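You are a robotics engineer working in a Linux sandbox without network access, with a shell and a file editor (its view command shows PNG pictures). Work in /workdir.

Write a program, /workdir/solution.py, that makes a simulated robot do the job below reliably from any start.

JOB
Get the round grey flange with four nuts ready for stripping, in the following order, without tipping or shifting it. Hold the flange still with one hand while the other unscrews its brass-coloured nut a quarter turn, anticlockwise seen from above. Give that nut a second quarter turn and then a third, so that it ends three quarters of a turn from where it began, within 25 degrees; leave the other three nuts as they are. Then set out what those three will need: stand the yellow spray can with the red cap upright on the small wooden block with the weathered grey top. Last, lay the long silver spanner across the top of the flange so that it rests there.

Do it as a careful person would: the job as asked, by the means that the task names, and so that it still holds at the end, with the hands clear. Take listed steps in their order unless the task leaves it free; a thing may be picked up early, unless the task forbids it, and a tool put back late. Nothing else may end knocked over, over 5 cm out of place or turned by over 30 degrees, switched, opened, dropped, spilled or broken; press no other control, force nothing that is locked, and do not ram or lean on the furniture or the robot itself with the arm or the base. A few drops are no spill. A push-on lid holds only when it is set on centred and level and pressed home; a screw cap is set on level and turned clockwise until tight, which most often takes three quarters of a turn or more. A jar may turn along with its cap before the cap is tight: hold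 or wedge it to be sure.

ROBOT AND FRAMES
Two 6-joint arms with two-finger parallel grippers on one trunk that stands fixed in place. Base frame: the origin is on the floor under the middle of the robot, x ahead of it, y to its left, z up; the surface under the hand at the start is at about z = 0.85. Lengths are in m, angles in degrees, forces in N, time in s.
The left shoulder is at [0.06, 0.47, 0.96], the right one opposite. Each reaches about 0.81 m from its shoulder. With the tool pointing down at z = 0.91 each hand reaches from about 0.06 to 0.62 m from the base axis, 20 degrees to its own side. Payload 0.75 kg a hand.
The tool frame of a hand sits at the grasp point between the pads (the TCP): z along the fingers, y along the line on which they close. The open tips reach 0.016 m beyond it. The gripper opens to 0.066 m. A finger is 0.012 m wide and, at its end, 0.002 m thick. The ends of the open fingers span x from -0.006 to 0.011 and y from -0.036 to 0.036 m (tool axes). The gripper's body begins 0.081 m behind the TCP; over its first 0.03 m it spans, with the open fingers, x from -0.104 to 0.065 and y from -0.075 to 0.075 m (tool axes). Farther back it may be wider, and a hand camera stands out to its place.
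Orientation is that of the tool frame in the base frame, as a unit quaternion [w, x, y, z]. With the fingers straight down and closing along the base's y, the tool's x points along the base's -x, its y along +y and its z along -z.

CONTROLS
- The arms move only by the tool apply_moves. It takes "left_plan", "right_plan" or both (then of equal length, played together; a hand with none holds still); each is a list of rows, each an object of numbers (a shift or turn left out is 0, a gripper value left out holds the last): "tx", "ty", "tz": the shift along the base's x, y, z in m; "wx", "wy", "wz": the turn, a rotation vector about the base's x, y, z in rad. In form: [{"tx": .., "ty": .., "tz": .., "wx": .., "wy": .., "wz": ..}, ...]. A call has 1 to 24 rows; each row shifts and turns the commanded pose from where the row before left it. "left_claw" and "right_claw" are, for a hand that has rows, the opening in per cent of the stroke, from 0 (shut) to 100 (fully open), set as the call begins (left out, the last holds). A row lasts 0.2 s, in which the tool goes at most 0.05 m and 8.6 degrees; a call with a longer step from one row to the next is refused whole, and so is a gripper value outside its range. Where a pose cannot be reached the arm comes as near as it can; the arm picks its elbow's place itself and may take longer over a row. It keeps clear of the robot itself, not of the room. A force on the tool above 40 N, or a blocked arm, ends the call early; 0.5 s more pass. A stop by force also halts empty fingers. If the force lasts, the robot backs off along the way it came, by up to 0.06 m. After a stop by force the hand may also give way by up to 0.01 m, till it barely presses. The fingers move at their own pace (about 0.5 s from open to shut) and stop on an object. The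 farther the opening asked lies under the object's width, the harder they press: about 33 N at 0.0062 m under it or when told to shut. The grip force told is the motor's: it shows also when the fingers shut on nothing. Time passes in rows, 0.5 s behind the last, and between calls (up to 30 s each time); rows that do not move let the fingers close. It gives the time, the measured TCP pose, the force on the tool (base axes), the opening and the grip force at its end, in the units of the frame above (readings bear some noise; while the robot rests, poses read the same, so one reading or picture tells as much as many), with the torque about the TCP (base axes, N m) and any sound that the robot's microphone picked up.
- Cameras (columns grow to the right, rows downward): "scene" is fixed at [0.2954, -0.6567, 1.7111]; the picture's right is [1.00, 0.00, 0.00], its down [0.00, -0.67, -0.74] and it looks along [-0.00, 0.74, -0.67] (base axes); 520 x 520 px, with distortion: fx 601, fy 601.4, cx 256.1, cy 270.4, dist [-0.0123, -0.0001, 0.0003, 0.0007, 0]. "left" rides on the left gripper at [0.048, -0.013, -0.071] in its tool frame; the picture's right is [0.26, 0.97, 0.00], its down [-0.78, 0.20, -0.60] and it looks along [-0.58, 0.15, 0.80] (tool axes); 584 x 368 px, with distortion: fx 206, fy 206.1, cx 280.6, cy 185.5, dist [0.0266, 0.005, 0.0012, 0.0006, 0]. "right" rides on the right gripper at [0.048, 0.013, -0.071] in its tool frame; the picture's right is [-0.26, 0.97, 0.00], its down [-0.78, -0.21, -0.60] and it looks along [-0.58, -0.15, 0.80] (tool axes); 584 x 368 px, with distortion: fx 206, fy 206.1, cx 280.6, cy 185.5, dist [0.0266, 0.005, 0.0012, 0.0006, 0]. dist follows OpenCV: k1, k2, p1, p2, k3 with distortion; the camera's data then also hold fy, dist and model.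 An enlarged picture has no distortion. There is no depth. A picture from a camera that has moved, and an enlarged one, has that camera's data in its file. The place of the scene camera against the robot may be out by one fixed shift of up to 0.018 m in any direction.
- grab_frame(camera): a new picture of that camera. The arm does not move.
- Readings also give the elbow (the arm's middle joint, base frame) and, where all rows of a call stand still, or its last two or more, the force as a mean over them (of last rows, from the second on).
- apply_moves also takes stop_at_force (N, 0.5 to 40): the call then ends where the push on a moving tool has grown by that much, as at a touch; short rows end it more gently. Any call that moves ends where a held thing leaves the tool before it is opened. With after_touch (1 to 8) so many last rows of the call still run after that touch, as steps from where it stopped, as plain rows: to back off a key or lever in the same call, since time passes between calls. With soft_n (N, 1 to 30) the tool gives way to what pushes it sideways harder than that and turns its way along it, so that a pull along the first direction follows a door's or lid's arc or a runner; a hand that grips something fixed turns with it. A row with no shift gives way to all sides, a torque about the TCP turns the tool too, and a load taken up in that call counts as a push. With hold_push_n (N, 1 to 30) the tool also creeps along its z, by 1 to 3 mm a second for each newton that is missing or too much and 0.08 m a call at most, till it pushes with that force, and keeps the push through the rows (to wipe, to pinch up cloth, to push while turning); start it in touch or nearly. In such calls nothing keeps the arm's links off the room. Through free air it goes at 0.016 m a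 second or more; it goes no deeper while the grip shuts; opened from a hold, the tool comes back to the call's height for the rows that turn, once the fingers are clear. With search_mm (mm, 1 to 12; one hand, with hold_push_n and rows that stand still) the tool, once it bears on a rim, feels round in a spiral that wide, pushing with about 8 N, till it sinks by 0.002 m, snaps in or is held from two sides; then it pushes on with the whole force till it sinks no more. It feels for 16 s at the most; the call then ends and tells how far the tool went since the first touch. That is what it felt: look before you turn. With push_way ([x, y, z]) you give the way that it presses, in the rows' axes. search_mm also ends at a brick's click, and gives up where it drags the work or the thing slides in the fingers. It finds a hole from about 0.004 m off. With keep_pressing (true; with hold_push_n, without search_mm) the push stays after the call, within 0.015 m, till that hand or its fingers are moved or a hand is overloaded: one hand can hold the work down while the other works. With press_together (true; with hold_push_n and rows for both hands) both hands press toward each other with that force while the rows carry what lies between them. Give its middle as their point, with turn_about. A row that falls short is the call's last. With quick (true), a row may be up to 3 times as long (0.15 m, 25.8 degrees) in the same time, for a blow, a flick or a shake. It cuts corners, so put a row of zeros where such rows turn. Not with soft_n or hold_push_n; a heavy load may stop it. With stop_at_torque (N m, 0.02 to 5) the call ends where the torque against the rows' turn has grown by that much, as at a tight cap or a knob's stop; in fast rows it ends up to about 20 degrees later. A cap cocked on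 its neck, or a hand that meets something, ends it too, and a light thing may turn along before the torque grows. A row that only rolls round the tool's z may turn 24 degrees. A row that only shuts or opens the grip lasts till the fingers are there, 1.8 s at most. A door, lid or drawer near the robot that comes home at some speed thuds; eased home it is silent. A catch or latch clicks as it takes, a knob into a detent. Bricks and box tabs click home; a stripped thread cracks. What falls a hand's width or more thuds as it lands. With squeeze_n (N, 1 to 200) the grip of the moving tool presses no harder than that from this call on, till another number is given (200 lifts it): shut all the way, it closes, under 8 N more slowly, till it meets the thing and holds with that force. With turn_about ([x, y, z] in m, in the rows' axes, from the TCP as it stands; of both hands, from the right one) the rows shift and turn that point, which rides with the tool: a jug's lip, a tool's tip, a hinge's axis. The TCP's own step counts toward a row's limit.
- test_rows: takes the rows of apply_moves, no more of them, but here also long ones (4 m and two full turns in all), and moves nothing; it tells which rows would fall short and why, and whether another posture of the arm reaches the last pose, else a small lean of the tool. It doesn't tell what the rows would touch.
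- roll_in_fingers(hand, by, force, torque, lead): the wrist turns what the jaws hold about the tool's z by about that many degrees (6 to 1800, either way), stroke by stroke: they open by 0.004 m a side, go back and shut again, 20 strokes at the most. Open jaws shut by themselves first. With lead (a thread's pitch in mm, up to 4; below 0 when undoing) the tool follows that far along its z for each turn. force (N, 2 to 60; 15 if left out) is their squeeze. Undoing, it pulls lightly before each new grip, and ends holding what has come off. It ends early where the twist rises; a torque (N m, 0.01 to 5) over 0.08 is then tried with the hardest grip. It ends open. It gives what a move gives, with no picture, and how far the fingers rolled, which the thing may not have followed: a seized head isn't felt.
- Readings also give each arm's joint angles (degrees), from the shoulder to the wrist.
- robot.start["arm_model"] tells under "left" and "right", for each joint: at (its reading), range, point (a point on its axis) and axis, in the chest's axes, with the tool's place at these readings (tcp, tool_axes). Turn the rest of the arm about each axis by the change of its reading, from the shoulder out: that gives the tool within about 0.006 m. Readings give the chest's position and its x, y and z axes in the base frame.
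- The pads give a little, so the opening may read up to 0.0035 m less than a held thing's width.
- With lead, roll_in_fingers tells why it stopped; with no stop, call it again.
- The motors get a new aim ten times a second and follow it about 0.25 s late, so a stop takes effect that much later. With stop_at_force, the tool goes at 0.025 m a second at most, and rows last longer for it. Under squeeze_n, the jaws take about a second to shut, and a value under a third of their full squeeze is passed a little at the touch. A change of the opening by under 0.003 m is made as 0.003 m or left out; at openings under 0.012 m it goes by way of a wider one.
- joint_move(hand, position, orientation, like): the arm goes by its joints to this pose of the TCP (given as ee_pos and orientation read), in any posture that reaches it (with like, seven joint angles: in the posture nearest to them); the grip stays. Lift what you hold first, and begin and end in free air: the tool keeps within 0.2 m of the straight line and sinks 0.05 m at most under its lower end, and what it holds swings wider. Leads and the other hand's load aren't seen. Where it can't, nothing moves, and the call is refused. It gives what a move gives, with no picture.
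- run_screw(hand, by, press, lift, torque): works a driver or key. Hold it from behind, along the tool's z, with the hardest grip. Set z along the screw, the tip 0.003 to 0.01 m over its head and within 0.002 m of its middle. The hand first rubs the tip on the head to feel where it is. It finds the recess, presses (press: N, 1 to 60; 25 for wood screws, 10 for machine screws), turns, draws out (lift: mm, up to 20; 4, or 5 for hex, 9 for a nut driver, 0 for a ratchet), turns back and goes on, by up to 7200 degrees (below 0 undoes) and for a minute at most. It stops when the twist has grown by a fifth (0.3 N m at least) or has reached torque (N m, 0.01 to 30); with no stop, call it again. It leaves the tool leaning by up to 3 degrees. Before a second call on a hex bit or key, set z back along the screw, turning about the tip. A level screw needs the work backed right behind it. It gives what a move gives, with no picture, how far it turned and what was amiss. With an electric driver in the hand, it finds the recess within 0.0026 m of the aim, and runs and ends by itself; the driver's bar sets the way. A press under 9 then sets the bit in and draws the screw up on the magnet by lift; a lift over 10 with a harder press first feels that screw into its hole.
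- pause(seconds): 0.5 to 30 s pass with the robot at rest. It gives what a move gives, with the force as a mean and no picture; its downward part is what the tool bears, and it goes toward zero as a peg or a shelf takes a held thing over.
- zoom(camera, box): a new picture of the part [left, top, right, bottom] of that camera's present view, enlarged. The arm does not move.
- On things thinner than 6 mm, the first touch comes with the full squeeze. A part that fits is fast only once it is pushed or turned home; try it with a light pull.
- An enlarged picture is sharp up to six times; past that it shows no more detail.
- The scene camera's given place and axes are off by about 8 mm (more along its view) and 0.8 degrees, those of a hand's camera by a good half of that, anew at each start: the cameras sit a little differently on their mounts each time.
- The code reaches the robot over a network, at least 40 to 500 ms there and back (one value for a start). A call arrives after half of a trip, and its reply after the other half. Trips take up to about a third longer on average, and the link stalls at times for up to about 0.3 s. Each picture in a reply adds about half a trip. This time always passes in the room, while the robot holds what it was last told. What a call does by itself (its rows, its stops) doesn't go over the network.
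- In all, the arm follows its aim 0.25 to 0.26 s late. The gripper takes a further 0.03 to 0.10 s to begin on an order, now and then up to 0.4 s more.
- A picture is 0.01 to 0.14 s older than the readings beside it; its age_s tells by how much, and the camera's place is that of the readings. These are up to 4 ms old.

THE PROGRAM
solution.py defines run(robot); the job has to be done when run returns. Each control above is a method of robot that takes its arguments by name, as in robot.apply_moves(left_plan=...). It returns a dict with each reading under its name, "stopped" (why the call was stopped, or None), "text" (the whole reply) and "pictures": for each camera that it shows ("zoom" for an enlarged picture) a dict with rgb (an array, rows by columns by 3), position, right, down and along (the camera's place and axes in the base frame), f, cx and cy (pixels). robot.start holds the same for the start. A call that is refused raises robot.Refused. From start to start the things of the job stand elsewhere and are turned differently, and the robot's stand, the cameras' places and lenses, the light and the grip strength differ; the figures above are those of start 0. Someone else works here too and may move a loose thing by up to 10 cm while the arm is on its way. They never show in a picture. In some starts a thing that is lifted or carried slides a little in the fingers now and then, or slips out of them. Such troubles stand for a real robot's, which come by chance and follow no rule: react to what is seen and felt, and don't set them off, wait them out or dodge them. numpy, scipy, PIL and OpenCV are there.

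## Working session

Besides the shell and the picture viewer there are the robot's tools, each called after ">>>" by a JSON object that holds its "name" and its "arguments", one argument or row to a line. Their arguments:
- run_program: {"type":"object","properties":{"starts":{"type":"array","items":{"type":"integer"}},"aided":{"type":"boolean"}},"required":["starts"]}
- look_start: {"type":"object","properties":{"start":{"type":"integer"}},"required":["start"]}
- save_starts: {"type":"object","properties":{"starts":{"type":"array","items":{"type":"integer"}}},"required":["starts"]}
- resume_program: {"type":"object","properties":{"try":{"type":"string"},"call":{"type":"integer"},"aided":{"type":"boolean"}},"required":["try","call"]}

Start 0 reads:
t: 0.0
left_ee_pos: [0.3054, 0.1798, 1.1231]
left_orientation: [-0.003, 0.0, 1.0, 0.003]
left_force: [1.2, 0.4, -0.4]
left_moment: [-0.01, 0.03, 0.01]
left_finger_gap: 0.066
left_gripper_force: 0.1
left_joint angles: [49.7, 6.0, 0.0, 70.4, 0.1, 104.3, 49.7]
left_elbow: [0.1189, 0.401, 1.2521]
right_ee_pos: [0.3009, -0.4701, 1.1583]
right_orientation: [-0.003, 0.002, 1.0, -0.002]
right_force: [-0.2, -0.6, 0.1]
right_moment: [-0.01, -0.01, 0.0]
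right_finger_gap: 0.066
right_gripper_force: 0.0
right_joint angles: [0.1, -19.2, 0.0, 90.7, -0.2, 108.9, 0.1]
right_elbow: [0.0178, -0.4699, 1.2631]
chest position: [-0.0002, 0.0001, 0.9601]
chest axes: [[1.0, 0.0, 0.0], [0.0, 1.0, 0.0], [0.0, 0.0, 1.0]]
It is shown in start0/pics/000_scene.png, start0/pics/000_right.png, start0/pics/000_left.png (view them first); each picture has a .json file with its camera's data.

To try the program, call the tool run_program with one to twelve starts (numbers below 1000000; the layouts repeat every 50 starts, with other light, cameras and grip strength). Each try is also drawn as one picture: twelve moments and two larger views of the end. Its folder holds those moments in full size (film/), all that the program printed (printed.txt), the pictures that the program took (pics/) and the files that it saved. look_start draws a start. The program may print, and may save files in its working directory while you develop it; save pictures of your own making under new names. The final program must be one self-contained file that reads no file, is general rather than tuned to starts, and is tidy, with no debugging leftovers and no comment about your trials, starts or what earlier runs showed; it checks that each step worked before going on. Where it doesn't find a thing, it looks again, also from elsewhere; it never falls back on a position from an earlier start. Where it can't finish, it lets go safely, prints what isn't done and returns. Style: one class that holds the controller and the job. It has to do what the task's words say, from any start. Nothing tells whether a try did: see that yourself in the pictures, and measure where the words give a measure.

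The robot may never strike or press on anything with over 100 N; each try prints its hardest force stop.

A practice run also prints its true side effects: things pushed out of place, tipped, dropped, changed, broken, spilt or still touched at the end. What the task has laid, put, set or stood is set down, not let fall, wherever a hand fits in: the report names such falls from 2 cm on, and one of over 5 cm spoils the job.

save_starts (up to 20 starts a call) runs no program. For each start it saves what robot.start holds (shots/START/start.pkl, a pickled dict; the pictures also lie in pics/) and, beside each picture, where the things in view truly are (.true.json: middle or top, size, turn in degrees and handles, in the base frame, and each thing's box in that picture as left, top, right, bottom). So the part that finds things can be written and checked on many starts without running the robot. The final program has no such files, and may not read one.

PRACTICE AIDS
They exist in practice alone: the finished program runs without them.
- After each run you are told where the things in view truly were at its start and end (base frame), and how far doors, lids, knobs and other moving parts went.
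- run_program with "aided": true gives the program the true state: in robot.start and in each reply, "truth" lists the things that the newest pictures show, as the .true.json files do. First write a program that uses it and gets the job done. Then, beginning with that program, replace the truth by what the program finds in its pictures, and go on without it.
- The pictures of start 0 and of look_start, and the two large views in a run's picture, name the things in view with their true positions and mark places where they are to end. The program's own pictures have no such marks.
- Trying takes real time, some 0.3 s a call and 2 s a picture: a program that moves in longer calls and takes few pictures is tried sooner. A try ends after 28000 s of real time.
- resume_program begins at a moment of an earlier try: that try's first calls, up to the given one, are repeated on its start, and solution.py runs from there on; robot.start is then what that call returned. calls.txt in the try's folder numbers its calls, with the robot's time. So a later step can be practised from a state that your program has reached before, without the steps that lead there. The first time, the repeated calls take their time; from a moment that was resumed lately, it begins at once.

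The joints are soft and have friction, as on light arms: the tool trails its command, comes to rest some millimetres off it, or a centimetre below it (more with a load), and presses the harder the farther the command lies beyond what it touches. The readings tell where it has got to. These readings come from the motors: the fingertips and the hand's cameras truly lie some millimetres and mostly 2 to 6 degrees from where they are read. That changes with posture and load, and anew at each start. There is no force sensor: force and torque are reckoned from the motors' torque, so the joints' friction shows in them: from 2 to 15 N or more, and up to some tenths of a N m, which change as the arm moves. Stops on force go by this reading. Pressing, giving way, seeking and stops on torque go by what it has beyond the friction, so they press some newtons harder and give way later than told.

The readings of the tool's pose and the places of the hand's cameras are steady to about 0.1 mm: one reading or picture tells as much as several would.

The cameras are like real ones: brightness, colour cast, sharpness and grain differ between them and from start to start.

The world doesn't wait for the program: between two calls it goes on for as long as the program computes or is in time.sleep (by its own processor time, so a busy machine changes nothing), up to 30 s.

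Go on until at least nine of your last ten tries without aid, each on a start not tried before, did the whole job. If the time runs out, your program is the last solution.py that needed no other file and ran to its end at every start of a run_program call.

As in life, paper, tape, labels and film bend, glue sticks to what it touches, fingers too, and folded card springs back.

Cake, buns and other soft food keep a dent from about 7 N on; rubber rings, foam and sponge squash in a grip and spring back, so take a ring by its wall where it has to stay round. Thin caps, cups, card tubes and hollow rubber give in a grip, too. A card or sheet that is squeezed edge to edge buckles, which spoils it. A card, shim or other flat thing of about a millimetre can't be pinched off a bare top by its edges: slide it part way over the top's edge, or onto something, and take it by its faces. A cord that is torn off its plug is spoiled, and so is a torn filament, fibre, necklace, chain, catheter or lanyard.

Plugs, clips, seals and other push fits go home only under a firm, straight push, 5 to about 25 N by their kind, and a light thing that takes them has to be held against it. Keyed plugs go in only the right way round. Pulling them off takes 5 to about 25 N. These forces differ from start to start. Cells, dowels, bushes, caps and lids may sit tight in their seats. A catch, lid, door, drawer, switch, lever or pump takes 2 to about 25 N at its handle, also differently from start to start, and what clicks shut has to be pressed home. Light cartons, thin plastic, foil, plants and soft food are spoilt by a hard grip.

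```bash
cd /workdir; ls -laR . | head -50; cat start0/pics/*.json; nproc; free -g; python3 -c "import numpy, scipy, cv2, PIL; print(numpy.__version__, scipy.__version__, cv2.__version__, PIL.__version__)"; python3 --version; pip list 2>/dev/null
```

```text
.:
total 16
drwxr-xr-x  4 agent agent 4096 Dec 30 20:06 .
drwxr-xr-x 22 root  root  4096 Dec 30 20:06 ..
drwxr-xr-x  2 agent agent 4096 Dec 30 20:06 pics
drwxr-xr-x  3 agent agent 4096 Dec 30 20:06 start0

./pics:
total 8
drwxr-xr-x 2 agent agent 4096 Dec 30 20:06 .
drwxr-xr-x 4 agent agent 4096 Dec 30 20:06 ..

./start0:
total 12
drwxr-xr-x 3 agent agent 4096 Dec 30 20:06 .
drwxr-xr-x 4 agent agent 4096 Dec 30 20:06 ..
drwxr-xr-x 2 agent agent 4096 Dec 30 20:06 pics

./start0/pics:
total 980
drwxr-xr-x 2 agent agent   4096 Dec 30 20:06 .
drwxr-xr-x 3 agent agent   4096 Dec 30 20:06 ..
-rw-r--r-- 1 agent agent    272 Jan  1  1970 000_left.json
-rw-r--r-- 1 agent agent 287457 Jan  1  1970 000_left.png
-rw-r--r-- 1 agent agent    273 Jan  1  1970 000_right.json
-rw-r--r-- 1 agent agent 273311 Jan  1  1970 000_right.png
-rw-r--r-- 1 agent agent    274 Jan  1  1970 000_scene.json
-rw-r--r-- 1 agent agent 414538 Jan  1  1970 000_scene.png
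{"position": [0.2576, 0.1659, 1.1949], "right": [-0.256, 0.9666, 0.0082], "down": [0.7803, 0.2016, 0.592], "along": [0.5706, 0.1579, -0.8059], "f": 206.0, "cx": 280.6, "cy": 185.5, "fy": 206.1, "dist": [0.0266, 0.005, 0.0012, 0.0006, 0], "model": "radial", "age_s": 0.113}{"position": [0.2525, -0.457, 1.2297], "right": [0.2579, 0.9661, -0.0051], "down": [0.7794, -0.205, 0.592], "along": [0.571, -0.1567, -0.8059], "f": 206.0, "cx": 280.6, "cy": 185.5, "fy": 206.1, "dist": [0.0266, 0.005, 0.0012, 0.0006, 0], "model": "radial", "age_s": 0.092}{"position": [0.2954, -0.6567, 1.7111], "right": [1.0, 0.0016, 0.0], "down": [0.0011, -0.6734, -0.7393], "along": [-0.0012, 0.7393, -0.6734], "f": 601.0, "cx": 256.1, "cy": 270.4, "fy": 601.4, "dist": [-0.0123, -0.0001, 0.0003, 0.0007, 0], "model": "radial", "age_s": 0.096}2
               total        used        free      shared  buff/cache   available
Mem:               3           0           3           0           0           3
Swap:              0           0           0
2.3.5 1.16.1 4.12.0 12.3.0
Python 3.13.15
```

View /workdir/start0/pics/000_scene.png

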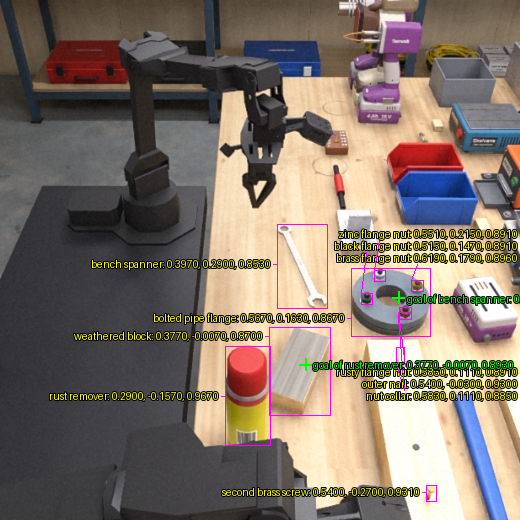

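View /workdir/start0/pics/000_left.png

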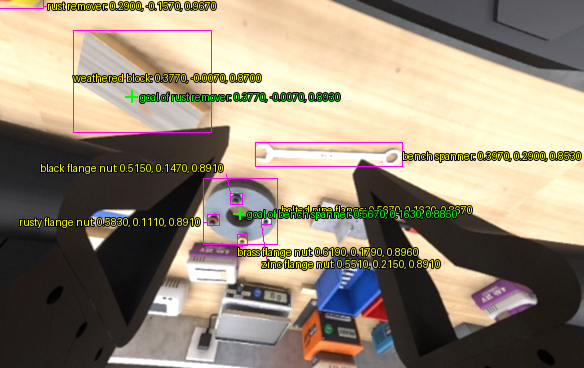

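View /workdir/start0/pics/000_right.png

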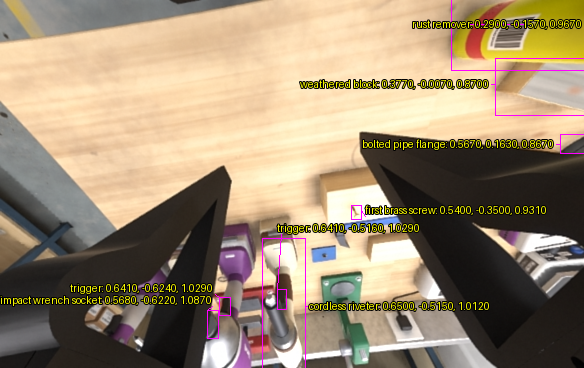

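>>> {"name": "save_starts", "arguments": {
  "starts": [0,1,2,3,4,5,6,7,8,9,10,11,12,13,14,15,16,17,18,19]
}}

```text
shots/0: start.pkl, pics/000_scene.true.json, pics/000_right.true.json, pics/000_left.true.json
shots/1: start.pkl, pics/000_scene.true.json, pics/000_right.true.json, pics/000_left.true.json
shots/2: start.pkl, pics/000_scene.true.json, pics/000_right.true.json, pics/000_left.true.json
shots/3: start.pkl, pics/000_scene.true.json, pics/000_right.true.json, pics/000_left.true.json
shots/4: start.pkl, pics/000_scene.true.json, pics/000_right.true.json, pics/000_left.true.json
shots/5: start.pkl, pics/000_scene.true.json, pics/000_right.true.json, pics/000_left.true.json
shots/6: start.pkl, pics/000_scene.true.json, pics/000_right.true.json, pics/000_left.true.json
shots/7: start.pkl, pics/000_scene.true.json, pics/000_right.true.json, pics/000_left.true.json
shots/8: start.pkl, pics/000_scene.true.json, pics/000_right.true.json, pics/000_left.true.json
shots/9: start.pkl, pics/000_scene.true.json, pics/000_right.true.json, pics/000_left.true.json
shots/10: start.pkl, pics/000_scene.true.json, pics/000_right.true.json, pics/000_left.true.json
shots/11: start.pkl, pics/000_scene.true.json, pics/000_right.true.json, pics/000_left.true.json
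shots/12: start.pkl, pics/000_scene.true.json, pics/000_right.true.json, pics/000_left.true.json
shots/13: start.pkl, pics/000_scene.true.json, pics/000_right.true.json, pics/000_left.true.json
shots/14: start.pkl, pics/000_scene.true.json, pics/000_right.true.json, pics/000_left.true.json
shots/15: start.pkl, pics/000_scene.true.json, pics/000_right.true.json, pics/000_left.true.json
shots/16: start.pkl, pics/000_scene.true.json, pics/000_right.true.json, pics/000_left.true.json
shots/17: start.pkl, pics/000_scene.true.json, pics/000_right.true.json, pics/000_left.true.json
shots/18: start.pkl, pics/000_scene.true.json, pics/000_right.true.json, pics/000_left.true.json
shots/19: start.pkl, pics/000_scene.true.json, pics/000_right.true.json, pics/000_left.true.json
```

```bash
cd /workdir; ls shots/0 shots/0/pics; cat shots/0/pics/000_scene.true.json; echo; python3 -c "
import pickle
d=pickle.load(open('shots/0/start.pkl','rb'))
for k,v in d.items():
    if k=='pictures':
        for c,p in v.items(): print(c,{a:(b.shape if a=='rgb' else b) for a,b in p.items()})
    else: print(k,repr(v))
"
```

```text
shots/0:
pics
start.pkl

shots/0/pics:
000_left.json
000_left.png
000_left.true.json
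000_right.json
000_right.png
000_right.true.json
000_scene.json
000_scene.png
000_scene.true.json
{"time_s": 0.0, "things": [{"name": "bolted pipe flange", "centre": [0.567, 0.163, 0.867], "size": [0.15, 0.15, 0.034], "yaw": -118.0, "tilt": 0, "foot_top_z": [0.85, 0.884], "box": [351, 268, 430, 336]}, {"name": "brass flange nut", "centre": [0.619, 0.179, 0.896], "handles": [[0.619, 0.179, 0.896]], "moves": "turns", "axis": [0.0, 0.0, 1.0], "pivot": [0.619, 0.179, 0.895], "now": 1080.0, "shut_open": [0.0, 1440.0], "box": [411, 280, 423, 291]}, {"name": "rust remover", "centre": [0.29, -0.157, 0.967], "size": [0.06, 0.06, 0.235], "yaw": -124.0, "tilt": 0, "foot_top_z": [0.85, 1.085], "box": [225, 346, 270, 445]}, {"name": "weathered block", "centre": [0.377, -0.007, 0.87], "size": [0.15, 0.07, 0.04], "yaw": 68.0, "tilt": 0, "foot_top_z": [0.85, 0.89], "box": [269, 327, 330, 415]}, {"name": "bench spanner", "centre": [0.397, 0.29, 0.853], "size": [0.268, 0.039, 0.007], "yaw": -76.0, "tilt": 0, "foot_top_z": [0.85, 0.857], "box": [277, 224, 327, 308]}, {"name": "black flange nut", "centre": [0.515, 0.147, 0.891], "handles": [[0.515, 0.147, 0.891]], "moves": "turns", "axis": [0.0, 0.0, 1.0], "pivot": [0.515, 0.147, 0.89], "now": -0.0, "shut_open": [0.0, 1440.0], "box": [361, 293, 372, 304]}, {"name": "impact wrench socket", "centre": [0.568, -0.622, 1.087], "moves": "turns", "axis": [-1.0, 0.03, 0.0], "pivot": [0.59, -0.622, 1.087], "now": 0.0, "shut_open": [0.0, 360.0]}, {"name": "zinc flange nut", "centre": [0.551, 0.215, 0.891], "handles": [[0.551, 0.215, 0.891]], "moves": "turns", "axis": [0.0, 0.0, 1.0], "pivot": [0.551, 0.215, 0.89], "now": -0.0, "shut_open": [0.0, 1440.0], "box": [374, 270, 385, 281]}, {"name": "first brass screw", "centre": [0.54, -0.35, 0.931], "moves":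 "slides", "axis": [0.0, 0.0, -1.0], "now": 0.0, "shut_open": [0.0, 0.029]}, {"name": "trigger", "centre": [0.641, -0.516, 1.029], "handles": [[0.635, -0.516, 1.029]], "moves": "slides", "axis": [1.0, 0.02, 0.0], "now": -0.0, "shut_open": [0.0, 0.008]}, {"name": "rusty flange nut", "centre": [0.583, 0.111, 0.891], "handles": [[0.583, 0.111, 0.891]], "moves": "turns", "axis": [0.0, 0.0, 1.0], "pivot": [0.583, 0.111, 0.89], "now": -0.0, "shut_open": [0.0, 1440.0], "box": [399, 307, 411, 319]}, {"name": "outer nail", "centre": [0.54, -0.03, 0.93], "moves": "slides", "axis": [0.0, 0.0, -1.0], "now": 0.0, "shut_open": [0.0, 0.03], "box": [396, 347, 404, 362]}, {"name": "nut collar", "centre": [0.583, 0.111, 0.885], "moves": "slides", "axis": [0.0, 0.0, 1.0], "now": -0.0, "shut_open": [-0.001, 0.009], "box": [398, 312, 411, 319]}, {"name": "second brass screw", "centre": [0.54, -0.27, 0.931], "moves": "slides", "axis": [0.0, 0.0, -1.0], "now": 0.0, "shut_open": [0.0, 0.029], "box": [426, 485, 436, 501]}, {"name": "trigger", "centre": [0.641, -0.624, 1.029], "handles": [[0.635, -0.624, 1.029]], "moves": "slides", "axis": [1.0, -0.03, 0.0], "now": -0.0, "shut_open": [0.0, 0.008]}, {"name": "cordless riveter", "centre": [0.65, -0.515, 1.012], "size": [0.253, 0.072, 0.195], "yaw": -179.0, "tilt": 180, "foot_top_z": [0.915, 1.109], "handles": [[0.678, -0.515, 0.995]]}]}
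stopped None
text 't: 0.0\nleft_ee_pos: [0.3054, 0.1798, 1.1231]\nleft_orientation: [-0.003, 0.0, 1.0, 0.003]\nleft_force: [1.2, 0.4, -0.4]\nleft_moment: [-0.01, 0.03, 0.01]\nleft_finger_gap: 0.066\nleft_gripper_force: 0.1\nleft_joint angles: [49.7, 6.0, 0.0, 70.4, 0.1, 104.3, 49.7]\nleft_elbow: [0.1189, 0.401, 1.2521]\nright_ee_pos: [0.3009, -0.4701, 1.1583]\nright_orientation: [-0.003, 0.002, 1.0, -0.002]\nright_force: [-0.2, -0.6, 0.1]\nright_moment: [-0.01, -0.01, 0.0]\nright_finger_gap: 0.066\nright_gripper_force: 0.0\nright_joint angles: [0.1, -19.2, 0.0, 90.7, -0.2, 108.9, 0.1]\nright_elbow: [0.0178, -0.4699, 1.2631]\nchest position: [-0.0002, 0.0001, 0.9601]\nchest axes: [[1.0, 0.0, 0.0], [0.0, 1.0, 0.0], [0.0, 0.0, 1.0]]'
t 0.0
left_ee_pos [0.3054, 0.1798, 1.1231]
left_orientation [-0.003, 0.0, 1.0, 0.003]
left_force [1.2, 0.4, -0.4]
left_moment [-0.01, 0.03, 0.01]
left_finger_gap 0.066
left_gripper_force 0.1
left_joint angles [49.7, 6.0, 0.0, 70.4, 0.1, 104.3, 49.7]
left_elbow [0.1189, 0.401, 1.2521]
right_ee_pos [0.3009, -0.4701, 1.1583]
right_orientation [-0.003, 0.002, 1.0, -0.002]
right_force [-0.2, -0.6, 0.1]
right_moment [-0.01, -0.01, 0.0]
right_finger_gap 0.066
right_gripper_force 0.0
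right_joint angles [0.1, -19.2, 0.0, 90.7, -0.2, 108.9, 0.1]
right_elbow [0.0178, -0.4699, 1.2631]
chest position [-0.0002, 0.0001, 0.9601]
chest axes [[1.0, 0.0, 0.0], [0.0, 1.0, 0.0], [0.0, 0.0, 1.0]]
scene {'position': array([ 0.2954, -0.6567,  1.7111]), 'right': array([1.    , 0.0016, 0.    ]), 'down': array([ 0.0011, -0.6734, -0.7393]), 'along': array([-0.0012,  0.7393, -0.6734]), 'f': 601.0, 'cx': 256.1, 'cy': 270.4, 'fy': 601.4, 'dist': array([-0.0123, -0.0001,  0.0003,  0.0007,  0.    ]), 'model': 'radial', 'age_s': 0.096, 'rgb': (520, 520, 3)}
right {'position': array([ 0.2525, -0.457 ,  1.2297]), 'right': array([ 0.2579,  0.9661, -0.0051]), 'down': array([ 0.7794, -0.205 ,  0.592 ]), 'along': array([ 0.571 , -0.1567, -0.8059]), 'f': 206.0, 'cx': 280.6, 'cy': 185.5, 'fy': 206.1, 'dist': array([0.0266, 0.005 , 0.0012, 0.0006, 0.    ]), 'model': 'radial', 'age_s': 0.092, 'rgb': (368, 584, 3)}
left {'position': array([0.2576, 0.1659, 1.1949]), 'right': array([-0.256 ,  0.9666,  0.0082]), 'down': array([0.7803, 0.2016, 0.592 ]), 'along': array([ 0.5706,  0.1579, -0.8059]), 'f': 206.0, 'cx': 280.6, 'cy': 185.5, 'fy': 206.1, 'dist': array([0.0266, 0.005 , 0.0012, 0.0006, 0.    ]), 'model': 'radial', 'age_s': 0.113, 'rgb': (368, 584, 3)}
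arm_model {'left': {'at': [49.75, 6.01, 0.0, 70.36, 0.08, 104.25, 49.68], 'range': [[-175.0, 175.0], [-104.0, 70.0], [0.0, 0.0], [2.0, 178.0], [-175.0, 175.0], [-105.0, 126.0], [-175.0, 175.0]], 'point': [[0.06, 0.47, -0.048], [0.06, 0.47, 0.0], [0.06, 0.47, 0.0], [0.1185, 0.4008, 0.2921], [0.2441, 0.2525, 0.3393], [0.3069, 0.1783, 0.3628], [0.3061, 0.1791, 0.2581]], 'axis': [[0.0, 0.0, -1.0], [0.7632, 0.6461, 0.0], [0.0, 0.0, 0.0], [0.7632, 0.6461, 0.0], [-0.6279, 0.7417, -0.2357], [0.7634, 0.6459, -0.0014], [0.0081, -0.0073, 0.9999]], 'slides': [False, False, False, False, False, False, False], 'tcp': [0.3054, 0.1798, 0.1631], 'tool_axes': [[-1.0, 0.0007, 0.0073], [0.0007, 1.0, 0.0073], [-0.0073, 0.0073, -0.9999]]}, 'right': {'at': [0.07, -19.21, 0.0, 90.7, -0.16, 108.92, 0.14], 'range': [[-175.0, 175.0], [-104.0, 70.0], [0.0, 0.0], [2.0, 178.0], [-175.0, 175.0], [-105.0, 126.0], [-175.0, 175.0]], 'point': [[0.06, -0.47, -0.0481], [0.06, -0.47, 0.0], [0.06, -0.47, 0.0], [0.0175, -0.4701, 0.3029], [0.2072, -0.4698, 0.3664], [0.302, -0.4697, 0.3981], [0.3013, -0.47, 0.2934]], 'axis': [[0.0, 0.0, 1.0], [-0.0012, 1.0, 0.0], [0.0, 0.0, 0.0], [-0.0012, 1.0, 0.0], [0.9483, 0.0011, 0.3175], [-0.0003, 1.0, -0.0026], [-0.0072, -0.0026, -1.0]], 'slides': [False, False, False, False, False, False, False], 'tcp': [0.3007, -0.4702, 0.1984], 'tool_axes': [[-1.0, 0.0028, 0.0063], [0.0028, 1.0, -0.0026], [-0.0064, -0.0026, -1.0]]}}
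```

```bash
cd /workdir; mkdir -p dev; python3 -c "
import pickle, numpy as np
from PIL import Image, ImageDraw
for b in range(0,20,6):
    im=Image.new('RGB',(520*3,520*2))
    for i in range(b,min(b+6,20)):
        d=pickle.load(open(f'shots/{i}/start.pkl','rb'))
        p=Image.fromarray(d['pictures']['scene']['rgb']); ImageDraw.Draw(p).text((5,5),str(i),fill=(255,255,0))
        im.paste(p,(((i-b)%3)*520,((i-b)//3)*520))
    im.save(f'dev/scenes_{b}.png')
"
```

```text
(no output)
```

View /workdir/dev/scenes_0.png

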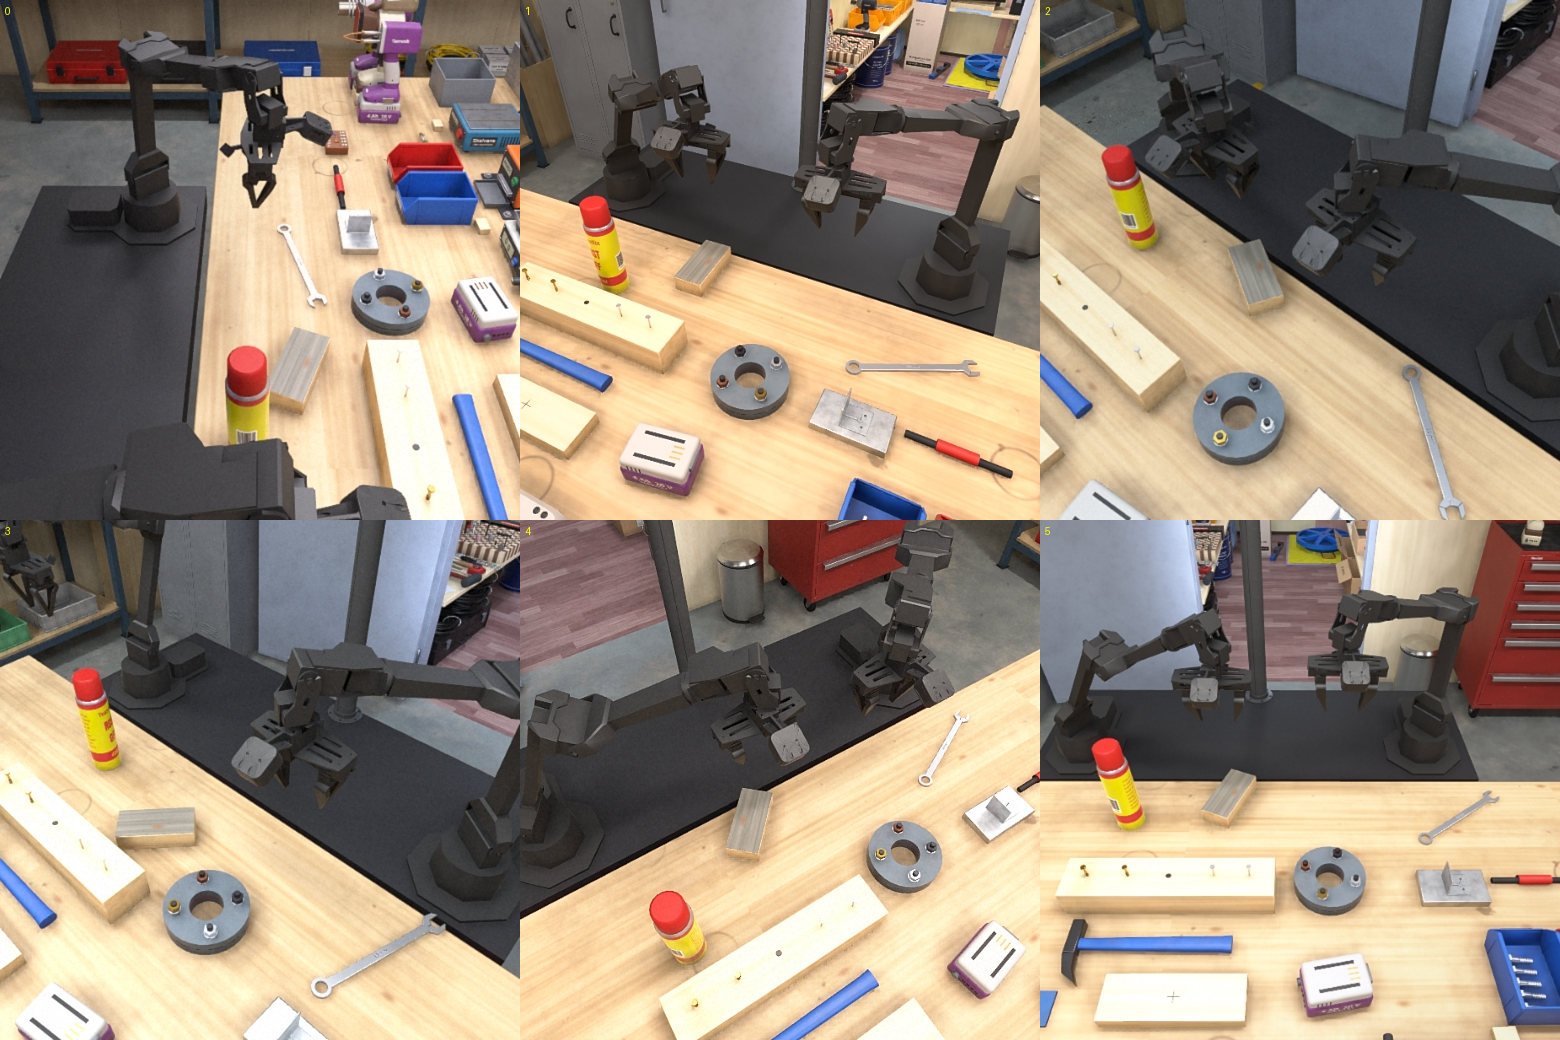

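View /workdir/dev/scenes_6.png

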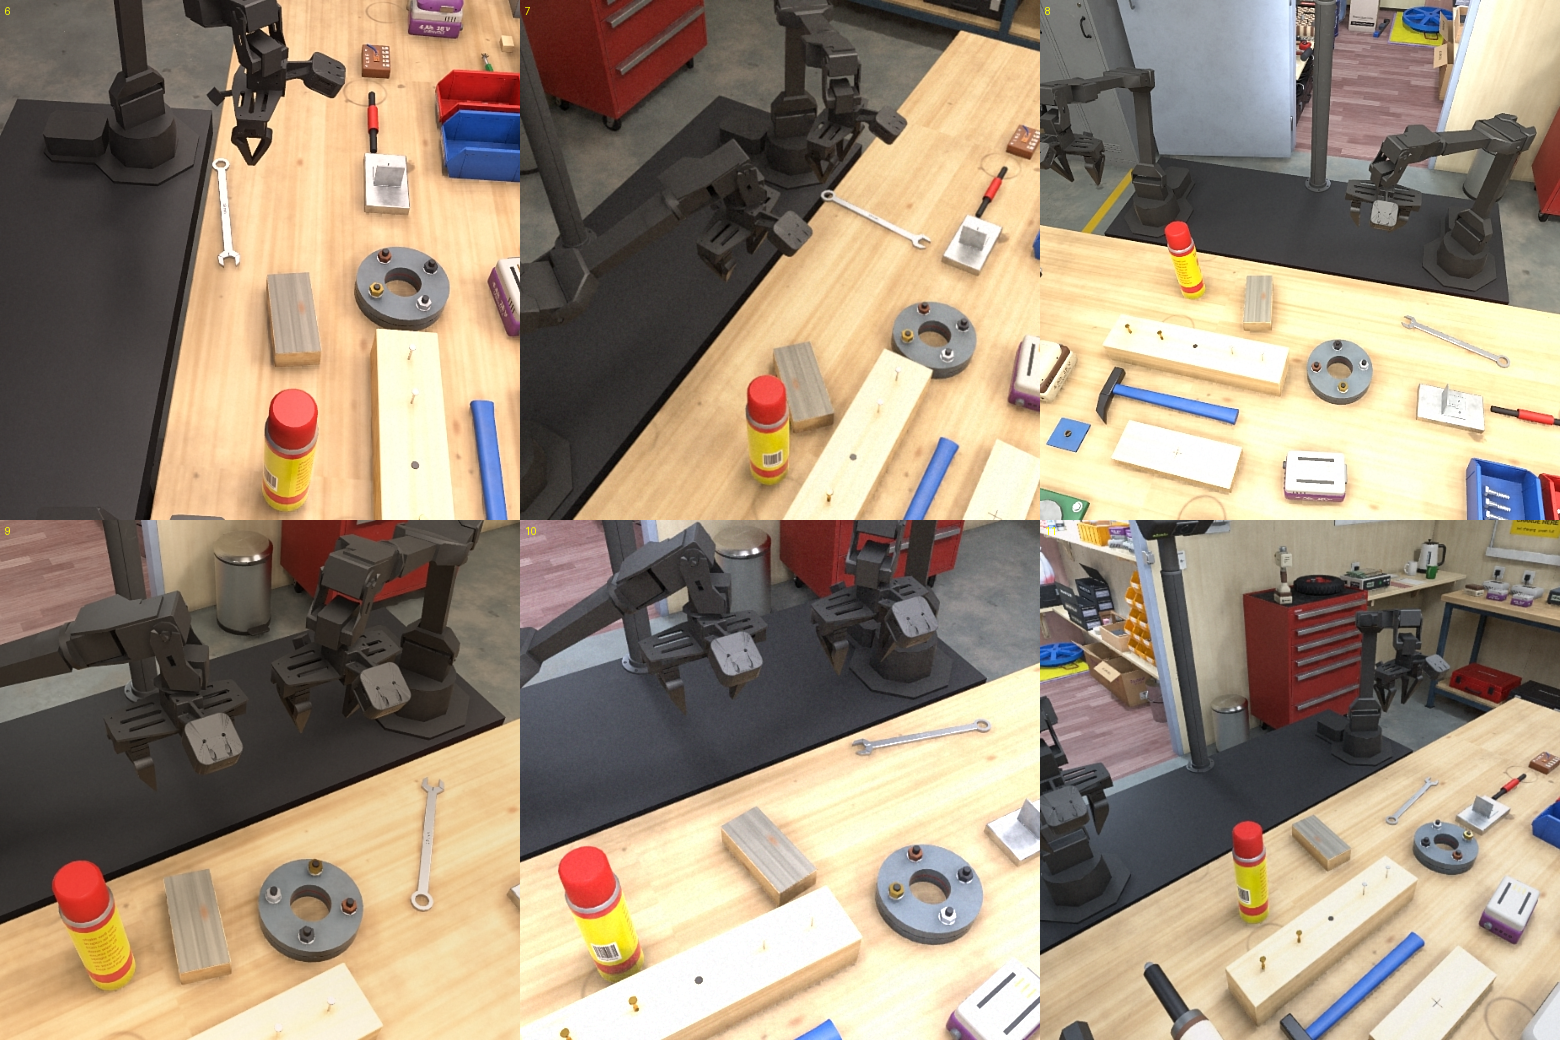

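```bash
cd /workdir; python3 -c "
import pickle, json, numpy as np
for i in range(20):
    d=pickle.load(open(f'shots/{i}/start.pkl','rb'))
    T={t['name']:t for t in json.load(open(f'shots/{i}/pics/000_scene.true.json'))['things']}
    s=''
    for n in ['bolted pipe flange','brass flange nut','rust remover','weathered block','bench spanner']:
        t=T.get(n)
        s+=' | '+(str(t['centre'])+' '+str(t.get('yaw',t.get('now'))) if t else 'none')
    print(i,s)
    print('    ',d['left_ee_pos'],d['right_ee_pos'],d['pictures']['scene']['position'],d['pictures']['scene']['along'],d['pictures']['scene']['f'],d['chest position'], [T[n]['size'] for n in ['bolted pipe flange','rust remover','weathered block','bench spanner'] if n in T])
"
```

```text
0  | [0.567, 0.163, 0.867] -118.0 | [0.619, 0.179, 0.896] 1080.0 | [0.29, -0.157, 0.967] -124.0 | [0.377, -0.007, 0.87] 68.0 | [0.397, 0.29, 0.853] -76.0
     [0.3054, 0.1798, 1.1231] [0.3009, -0.4701, 1.1583] [ 0.2954 -0.6567  1.7111] [-0.0012  0.7393 -0.6734] 601.0 [-0.0002, 0.0001, 0.9601] [[0.15, 0.15, 0.034], [0.06, 0.06, 0.235], [0.15, 0.07, 0.04], [0.268, 0.039, 0.007]]
1  | [0.533, 0.185, 0.867] -87.0 | [0.569, 0.225, 0.896] 1080.0 | [0.421, -0.227, 0.967] 75.0 | [0.294, -0.062, 0.87] -178.0 | [0.36, 0.46, 0.853] 115.0
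     [0.3281, 0.26, 1.1235] [0.2844, -0.0584, 1.1218] [1.0035 0.448  1.6408] [-0.6751 -0.3065 -0.671 ] 483.1 [0.0001, 0.0, 0.96] [[0.15, 0.15, 0.034], [0.06, 0.06, 0.235], [0.15, 0.07, 0.04], [0.268, 0.039, 0.007]]
2  | [0.49, 0.148, 0.867] -120.0 | [0.542, 0.162, 0.896] 1080.0 | [0.335, -0.303, 0.967] -4.0 | [0.262, -0.039, 0.87] -119.0 | [0.304, 0.401, 0.853] 50.0
     [0.2845, 0.2115, 1.1229] [0.2853, -0.0536, 1.1219] [0.7303 0.513  1.7776] [-0.4767 -0.425  -0.7695] 577.7 [0.0, 0.0, 0.96] [[0.15, 0.15, 0.034], [0.06, 0.06, 0.235], [0.15, 0.07, 0.04], [0.268, 0.039, 0.007]]
3  | [0.458, 0.18, 0.867] -172.0 | [0.501, 0.148, 0.896] 1080.0 | [0.332, -0.282, 0.967] -149.0 | [0.395, -0.028, 0.87] 136.0 | [0.318, 0.445, 0.853] 162.0
     [0.3256, 0.2627, 1.1238] [0.301, -0.4696, 1.1581] [0.7869 0.5847 1.6731] [-0.5279 -0.483  -0.6986] 530.0 [0.0001, 0.0002, 0.9599] [[0.15, 0.15, 0.034], [0.06, 0.06, 0.235], [0.15, 0.07, 0.04], [0.268, 0.039, 0.007]]
4  | [0.499, 0.142, 0.867] 112.0 | [0.478, 0.092, 0.896] 1080.0 | [0.43, -0.318, 0.967] -88.0 | [0.266, -0.09, 0.87] -43.0 | [0.324, 0.424, 0.853] 115.0
     [0.3055, 0.1802, 1.1226] [0.2829, -0.0648, 1.1215] [ 0.7302 -0.3095  1.7889] [-0.4654  0.2847 -0.838 ] 475.8 [0.0, 0.0001, 0.96] [[0.15, 0.15, 0.034], [0.06, 0.06, 0.235], [0.15, 0.07, 0.04], [0.268, 0.039, 0.007]]
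5  | [0.514, 0.183, 0.867] -155.0 | [0.565, 0.165, 0.896] 1080.0 | [0.338, -0.275, 0.967] -63.0 | [0.279, -0.046, 0.87] 157.0 | [0.326, 0.509, 0.853] 125.0
     [0.2844, 0.2124, 1.1465] [0.286, -0.0482, 1.1213] [1.0767 0.0942 1.7094] [-0.6957  0.0055 -0.7183] 475.3 [-0.0002, 0.0, 0.9598] [[0.15, 0.15, 0.034], [0.06, 0.06, 0.235], [0.15, 0.07, 0.04], [0.268, 0.039, 0.007]]
6  | [0.546, 0.139, 0.867] 78.0 | [0.501, 0.11, 0.896] 1080.0 | [0.376, -0.209, 0.967] -173.0 | [0.372, 0.061, 0.87] 99.0 | [0.238, 0.301, 0.853] -80.0
     [0.302, 0.1864, 1.1228] [0.3006, -0.4704, 1.1584] [ 0.3627 -0.5793  1.7999] [-0.0462  0.6227 -0.7811] 709.4 [-0.0, 0.0002, 0.9599] [[0.15, 0.15, 0.034], [0.06, 0.06, 0.235], [0.15, 0.07, 0.04], [0.268, 0.039, 0.007]]
7  | [0.553, 0.119, 0.867] 90.0 | [0.515, 0.081, 0.896] 1080.0 | [0.42, -0.241, 0.967] -78.0 | [0.396, -0.09, 0.87] -46.0 | [0.318, 0.364, 0.853] -7.0
     [0.3015, 0.1869, 1.1233] [0.2783, -0.0824, 1.1218] [ 0.7064 -0.6773  1.939 ] [-0.3371  0.5702 -0.7492] 709.4 [0.0, -0.0001, 0.96] [[0.15, 0.15, 0.034], [0.06, 0.06, 0.235], [0.15, 0.07, 0.04], [0.268, 0.039, 0.007]]
8  | [0.499, 0.189, 0.867] -119.0 | [0.551, 0.204, 0.896] 1080.0 | [0.341, -0.235, 0.967] -145.0 | [0.353, -0.047, 0.87] -166.0 | [0.348, 0.452, 0.853] -106.0
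     [0.2821, 0.2147, 1.1236] [0.3003, -0.4702, 1.1584] [0.9948 0.2051 1.7984] [-0.6366 -0.1505 -0.7564] 438.4 [0.0, -0.0001, 0.9602] [[0.15, 0.15, 0.034], [0.06, 0.06, 0.235], [0.15, 0.07, 0.04], [0.268, 0.039, 0.007]]
9  | [0.386, 0.037, 0.867] 9.0 | [0.342, 0.069, 0.896] 1080.0 | [0.34, -0.248, 0.967] -140.0 | [0.338, -0.121, 0.87] 167.0 | [0.355, 0.275, 0.853] 139.0
     [0.2725, 0.1014, 1.1225] [0.2734, -0.0979, 1.1223] [ 0.7505 -0.2351  1.6646] [-0.5743  0.3003 -0.7616] 613.3 [0.0001, -0.0002, 0.96] [[0.15, 0.15, 0.034], [0.06, 0.06, 0.235], [0.15, 0.07, 0.04], [0.268, 0.039, 0.007]]
10  | [0.548, 0.163, 0.867] 123.0 | [0.537, 0.11, 0.896] 1080.0 | [0.434, -0.266, 0.967] -57.0 | [0.381, -0.012, 0.87] -171.0 | [0.269, 0.367, 0.853] -104.0
     [0.3105, 0.1701, 1.123] [0.2865, -0.0471, 1.122] [ 0.8717 -0.2754  1.6656] [-0.5992  0.3237 -0.7322] 633.7 [-0.0, 0.0001, 0.9599] [[0.15, 0.15, 0.034], [0.06, 0.06, 0.235], [0.15, 0.07, 0.04], [0.268, 0.039, 0.007]]
11  | [0.54, 0.247, 0.867] -75.0 | [0.567, 0.294, 0.896] 1080.0 | [0.388, -0.214, 0.967] -104.0 | [0.333, 0.026, 0.87] -6.0 | [0.363, 0.356, 0.853] 100.0
     [0.2988, 0.2935, 1.148] [0.3008, -0.4705, 1.1585] [ 0.8988 -0.5375  1.6306] [-0.6121  0.5212 -0.5947] 435.7 [0.0001, -0.0001, 0.9599] [[0.15, 0.15, 0.034], [0.06, 0.06, 0.235], [0.15, 0.07, 0.04], [0.268, 0.039, 0.007]]
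12  | [0.472, 0.181, 0.867] -72.0 | [0.497, 0.229, 0.896] 1080.0 | [0.311, -0.179, 0.967] -63.0 | [0.306, 0.041, 0.87] -108.0 | [0.348, 0.423, 0.853] -37.0
     [0.3239, 0.2647, 1.1234] [0.3006, -0.4708, 1.1581] [0.9205 0.5135 2.1224] [-0.4681 -0.3409 -0.8153] 693.4 [-0.0, 0.0001, 0.96] [[0.15, 0.15, 0.034], [0.06, 0.06, 0.235], [0.15, 0.07, 0.04], [0.268, 0.039, 0.007]]
13  | [0.535, 0.148, 0.867] -34.0 | [0.525, 0.201, 0.896] 1080.0 | [0.377, -0.356, 0.967] 19.0 | [0.297, -0.027, 0.87] -46.0 | [0.256, 0.319, 0.853] 110.0
     [0.3003, 0.1891, 1.1226] [0.3008, -0.4702, 1.1579] [ 1.0456 -0.3333  1.569 ] [-0.7536  0.2535 -0.6065] 448.5 [0.0001, 0.0001, 0.96] [[0.15, 0.15, 0.034], [0.06, 0.06, 0.235], [0.15, 0.07, 0.04], [0.268, 0.039, 0.007]]
14  | [0.587, 0.143, 0.867] 76.0 | [0.541, 0.115, 0.896] 1080.0 | [0.287, -0.217, 0.967] 129.0 | [0.28, -0.02, 0.87] 29.0 | [0.261, 0.233, 0.853] -101.0
     [0.2986, 0.1915, 1.1431] [0.2837, -0.0634, 1.1214] [ 0.7214 -0.6024  1.4826] [-0.4067  0.7553 -0.5139] 644.4 [-0.0001, 0.0, 0.9598] [[0.15, 0.15, 0.034], [0.06, 0.06, 0.235], [0.15, 0.07, 0.04], [0.268, 0.039, 0.007]]
15  | [0.578, 0.026, 0.867] 22.0 | [0.528, 0.047, 0.896] 1080.0 | [0.391, -0.366, 0.967] -8.0 | [0.324, -0.126, 0.87] 67.0 | [0.392, 0.238, 0.853] 99.0
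     [0.2804, 0.0744, 1.122] [0.3071, -0.1758, 1.1463] [1.3566 0.0179 1.8197] [-0.756  -0.0439 -0.6531] 700.6 [-0.0001, -0.0, 0.9601] [[0.15, 0.15, 0.034], [0.06, 0.06, 0.235], [0.15, 0.07, 0.04], [0.268, 0.039, 0.007]]
16  | [0.562, 0.113, 0.867] -12.0 | [0.533, 0.158, 0.896] 1080.0 | [0.463, -0.224, 0.967] 116.0 | [0.332, -0.227, 0.87] -111.0 | [0.315, 0.237, 0.853] -98.0
     [0.3148, 0.1639, 1.1222] [0.2802, -0.076, 1.1219] [1.2013 0.1    1.8779] [-0.6692 -0.068  -0.74  ] 709.4 [-0.0, 0.0, 0.96] [[0.15, 0.15, 0.034], [0.06, 0.06, 0.235], [0.15, 0.07, 0.04], [0.268, 0.039, 0.007]]
17  | [0.555, 0.09, 0.867] 114.0 | [0.536, 0.04, 0.896] 1080.0 | [0.364, -0.317, 0.967] 89.0 | [0.359, -0.037, 0.87] 16.0 | [0.282, 0.191, 0.853] 101.0
     [0.2602, 0.1294, 1.1226] [0.2685, -0.109, 1.1223] [ 0.7199 -0.5306  1.5835] [-0.5047  0.5477 -0.6673] 497.4 [-0.0, -0.0, 0.96] [[0.15, 0.15, 0.034], [0.06, 0.06, 0.235], [0.15, 0.07, 0.04], [0.268, 0.039, 0.007]]
18  | [0.356, 0.203, 0.867] 45.0 | [0.302, 0.203, 0.896] 1080.0 | [0.371, -0.238, 0.967] 26.0 | [0.383, 0.004, 0.87] -51.0 | [0.355, 0.493, 0.853] 99.0
     [0.3117, 0.2797, 1.1624] [0.3005, -0.4696, 1.1584] [ 0.6794 -0.69    1.5674] [-0.4769  0.6987 -0.5333] 634.6 [-0.0001, 0.0001, 0.9601] [[0.15, 0.15, 0.034], [0.06, 0.06, 0.235], [0.15, 0.07, 0.04], [0.268, 0.039, 0.007]]
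19  | [0.513, 0.204, 0.867] -86.0 | [0.548, 0.245, 0.896] 1080.0 | [0.442, -0.244, 0.967] 17.0 | [0.304, -0.18, 0.87] -136.0 | [0.315, 0.252, 0.853] -79.0
     [0.3116, 0.1692, 1.1233] [0.2871, -0.0435, 1.1219] [0.8465 1.274  1.8983] [-0.3407 -0.7529 -0.5632] 709.4 [-0.0001, -0.0, 0.9599] [[0.15, 0.15, 0.034], [0.06, 0.06, 0.235], [0.15, 0.07, 0.04], [0.268, 0.039, 0.007]]
```

View /workdir/dev/scenes_12.png

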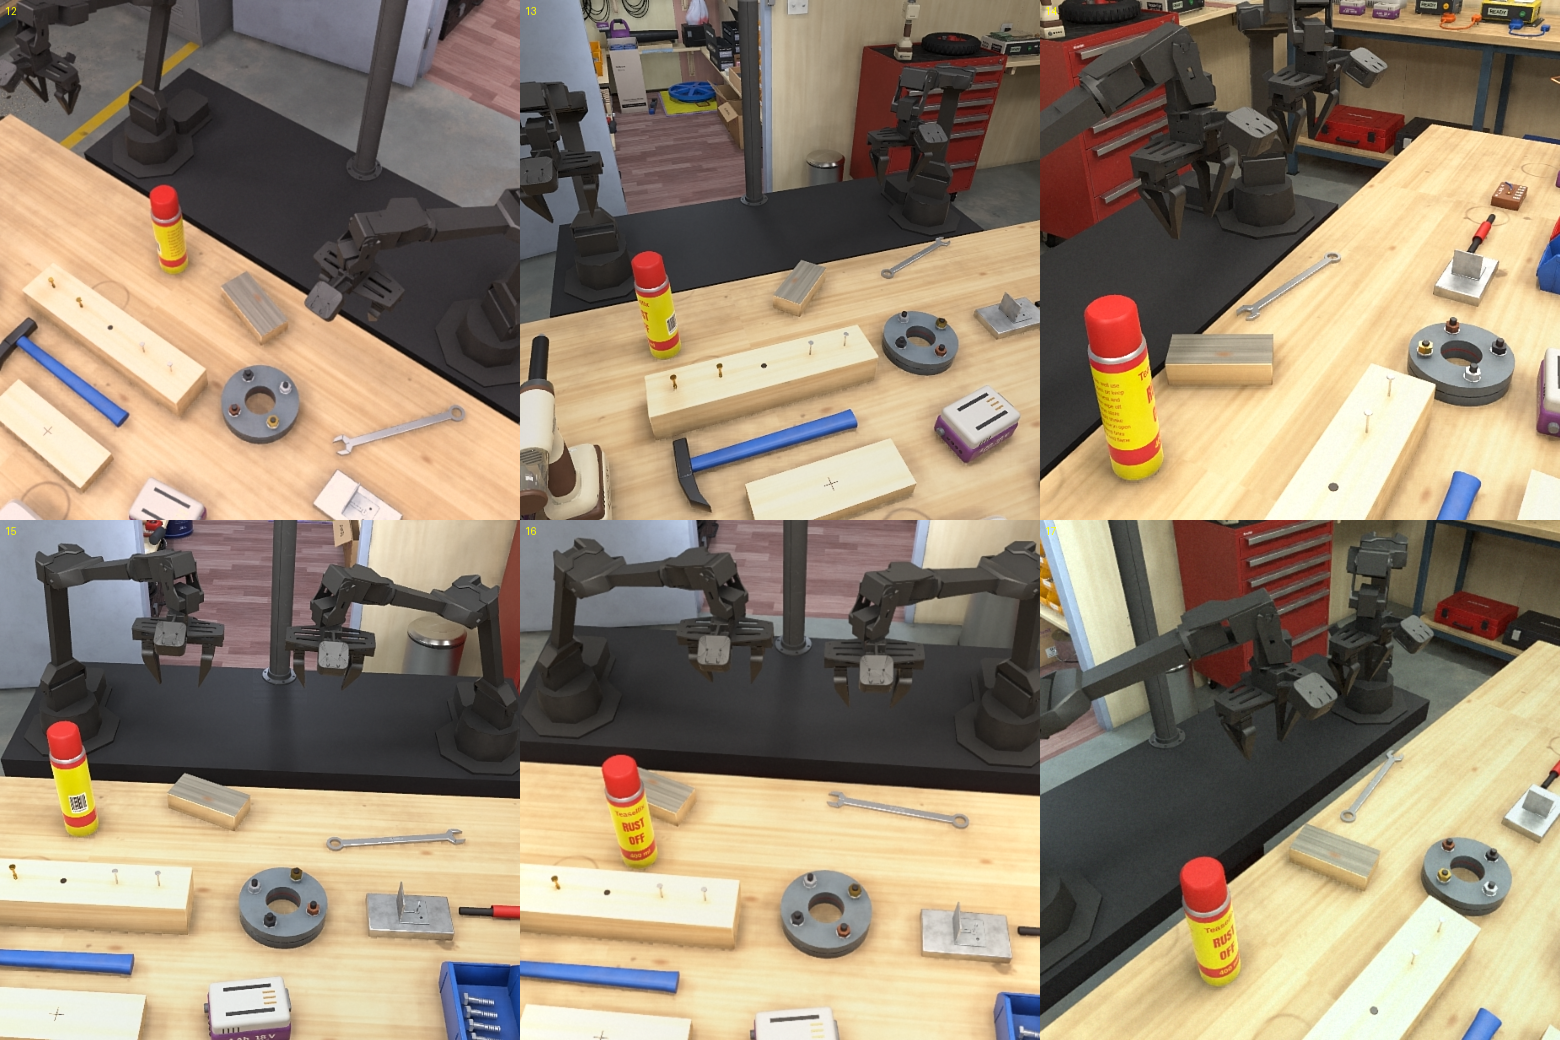

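>>> {"name": "save_starts", "arguments": {
  "starts": [20,21,22,23,24,25,26,27,28,29,30,31,32,33,34]
}}

```text
shots/20: start.pkl, pics/000_scene.true.json, pics/000_right.true.json, pics/000_left.true.json
shots/21: start.pkl, pics/000_scene.true.json, pics/000_right.true.json, pics/000_left.true.json
shots/22: start.pkl, pics/000_scene.true.json, pics/000_right.true.json, pics/000_left.true.json
shots/23: start.pkl, pics/000_scene.true.json, pics/000_right.true.json, pics/000_left.true.json
shots/24: start.pkl, pics/000_scene.true.json, pics/000_right.true.json, pics/000_left.true.json
shots/25: start.pkl, pics/000_scene.true.json, pics/000_right.true.json, pics/000_left.true.json
shots/26: start.pkl, pics/000_scene.true.json, pics/000_right.true.json, pics/000_left.true.json
shots/27: start.pkl, pics/000_scene.true.json, pics/000_right.true.json, pics/000_left.true.json
shots/28: start.pkl, pics/000_scene.true.json, pics/000_right.true.json, pics/000_left.true.json
shots/29: start.pkl, pics/000_scene.true.json, pics/000_right.true.json, pics/000_left.true.json
shots/30: start.pkl, pics/000_scene.true.json, pics/000_right.true.json, pics/000_left.true.json
shots/31: start.pkl, pics/000_scene.true.json, pics/000_right.true.json, pics/000_left.true.json
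shots/32: start.pkl, pics/000_scene.true.json, pics/000_right.true.json, pics/000_left.true.json
shots/33: start.pkl, pics/000_scene.true.json, pics/000_right.true.json, pics/000_left.true.json
shots/34: start.pkl, pics/000_scene.true.json, pics/000_right.true.json, pics/000_left.true.json
```

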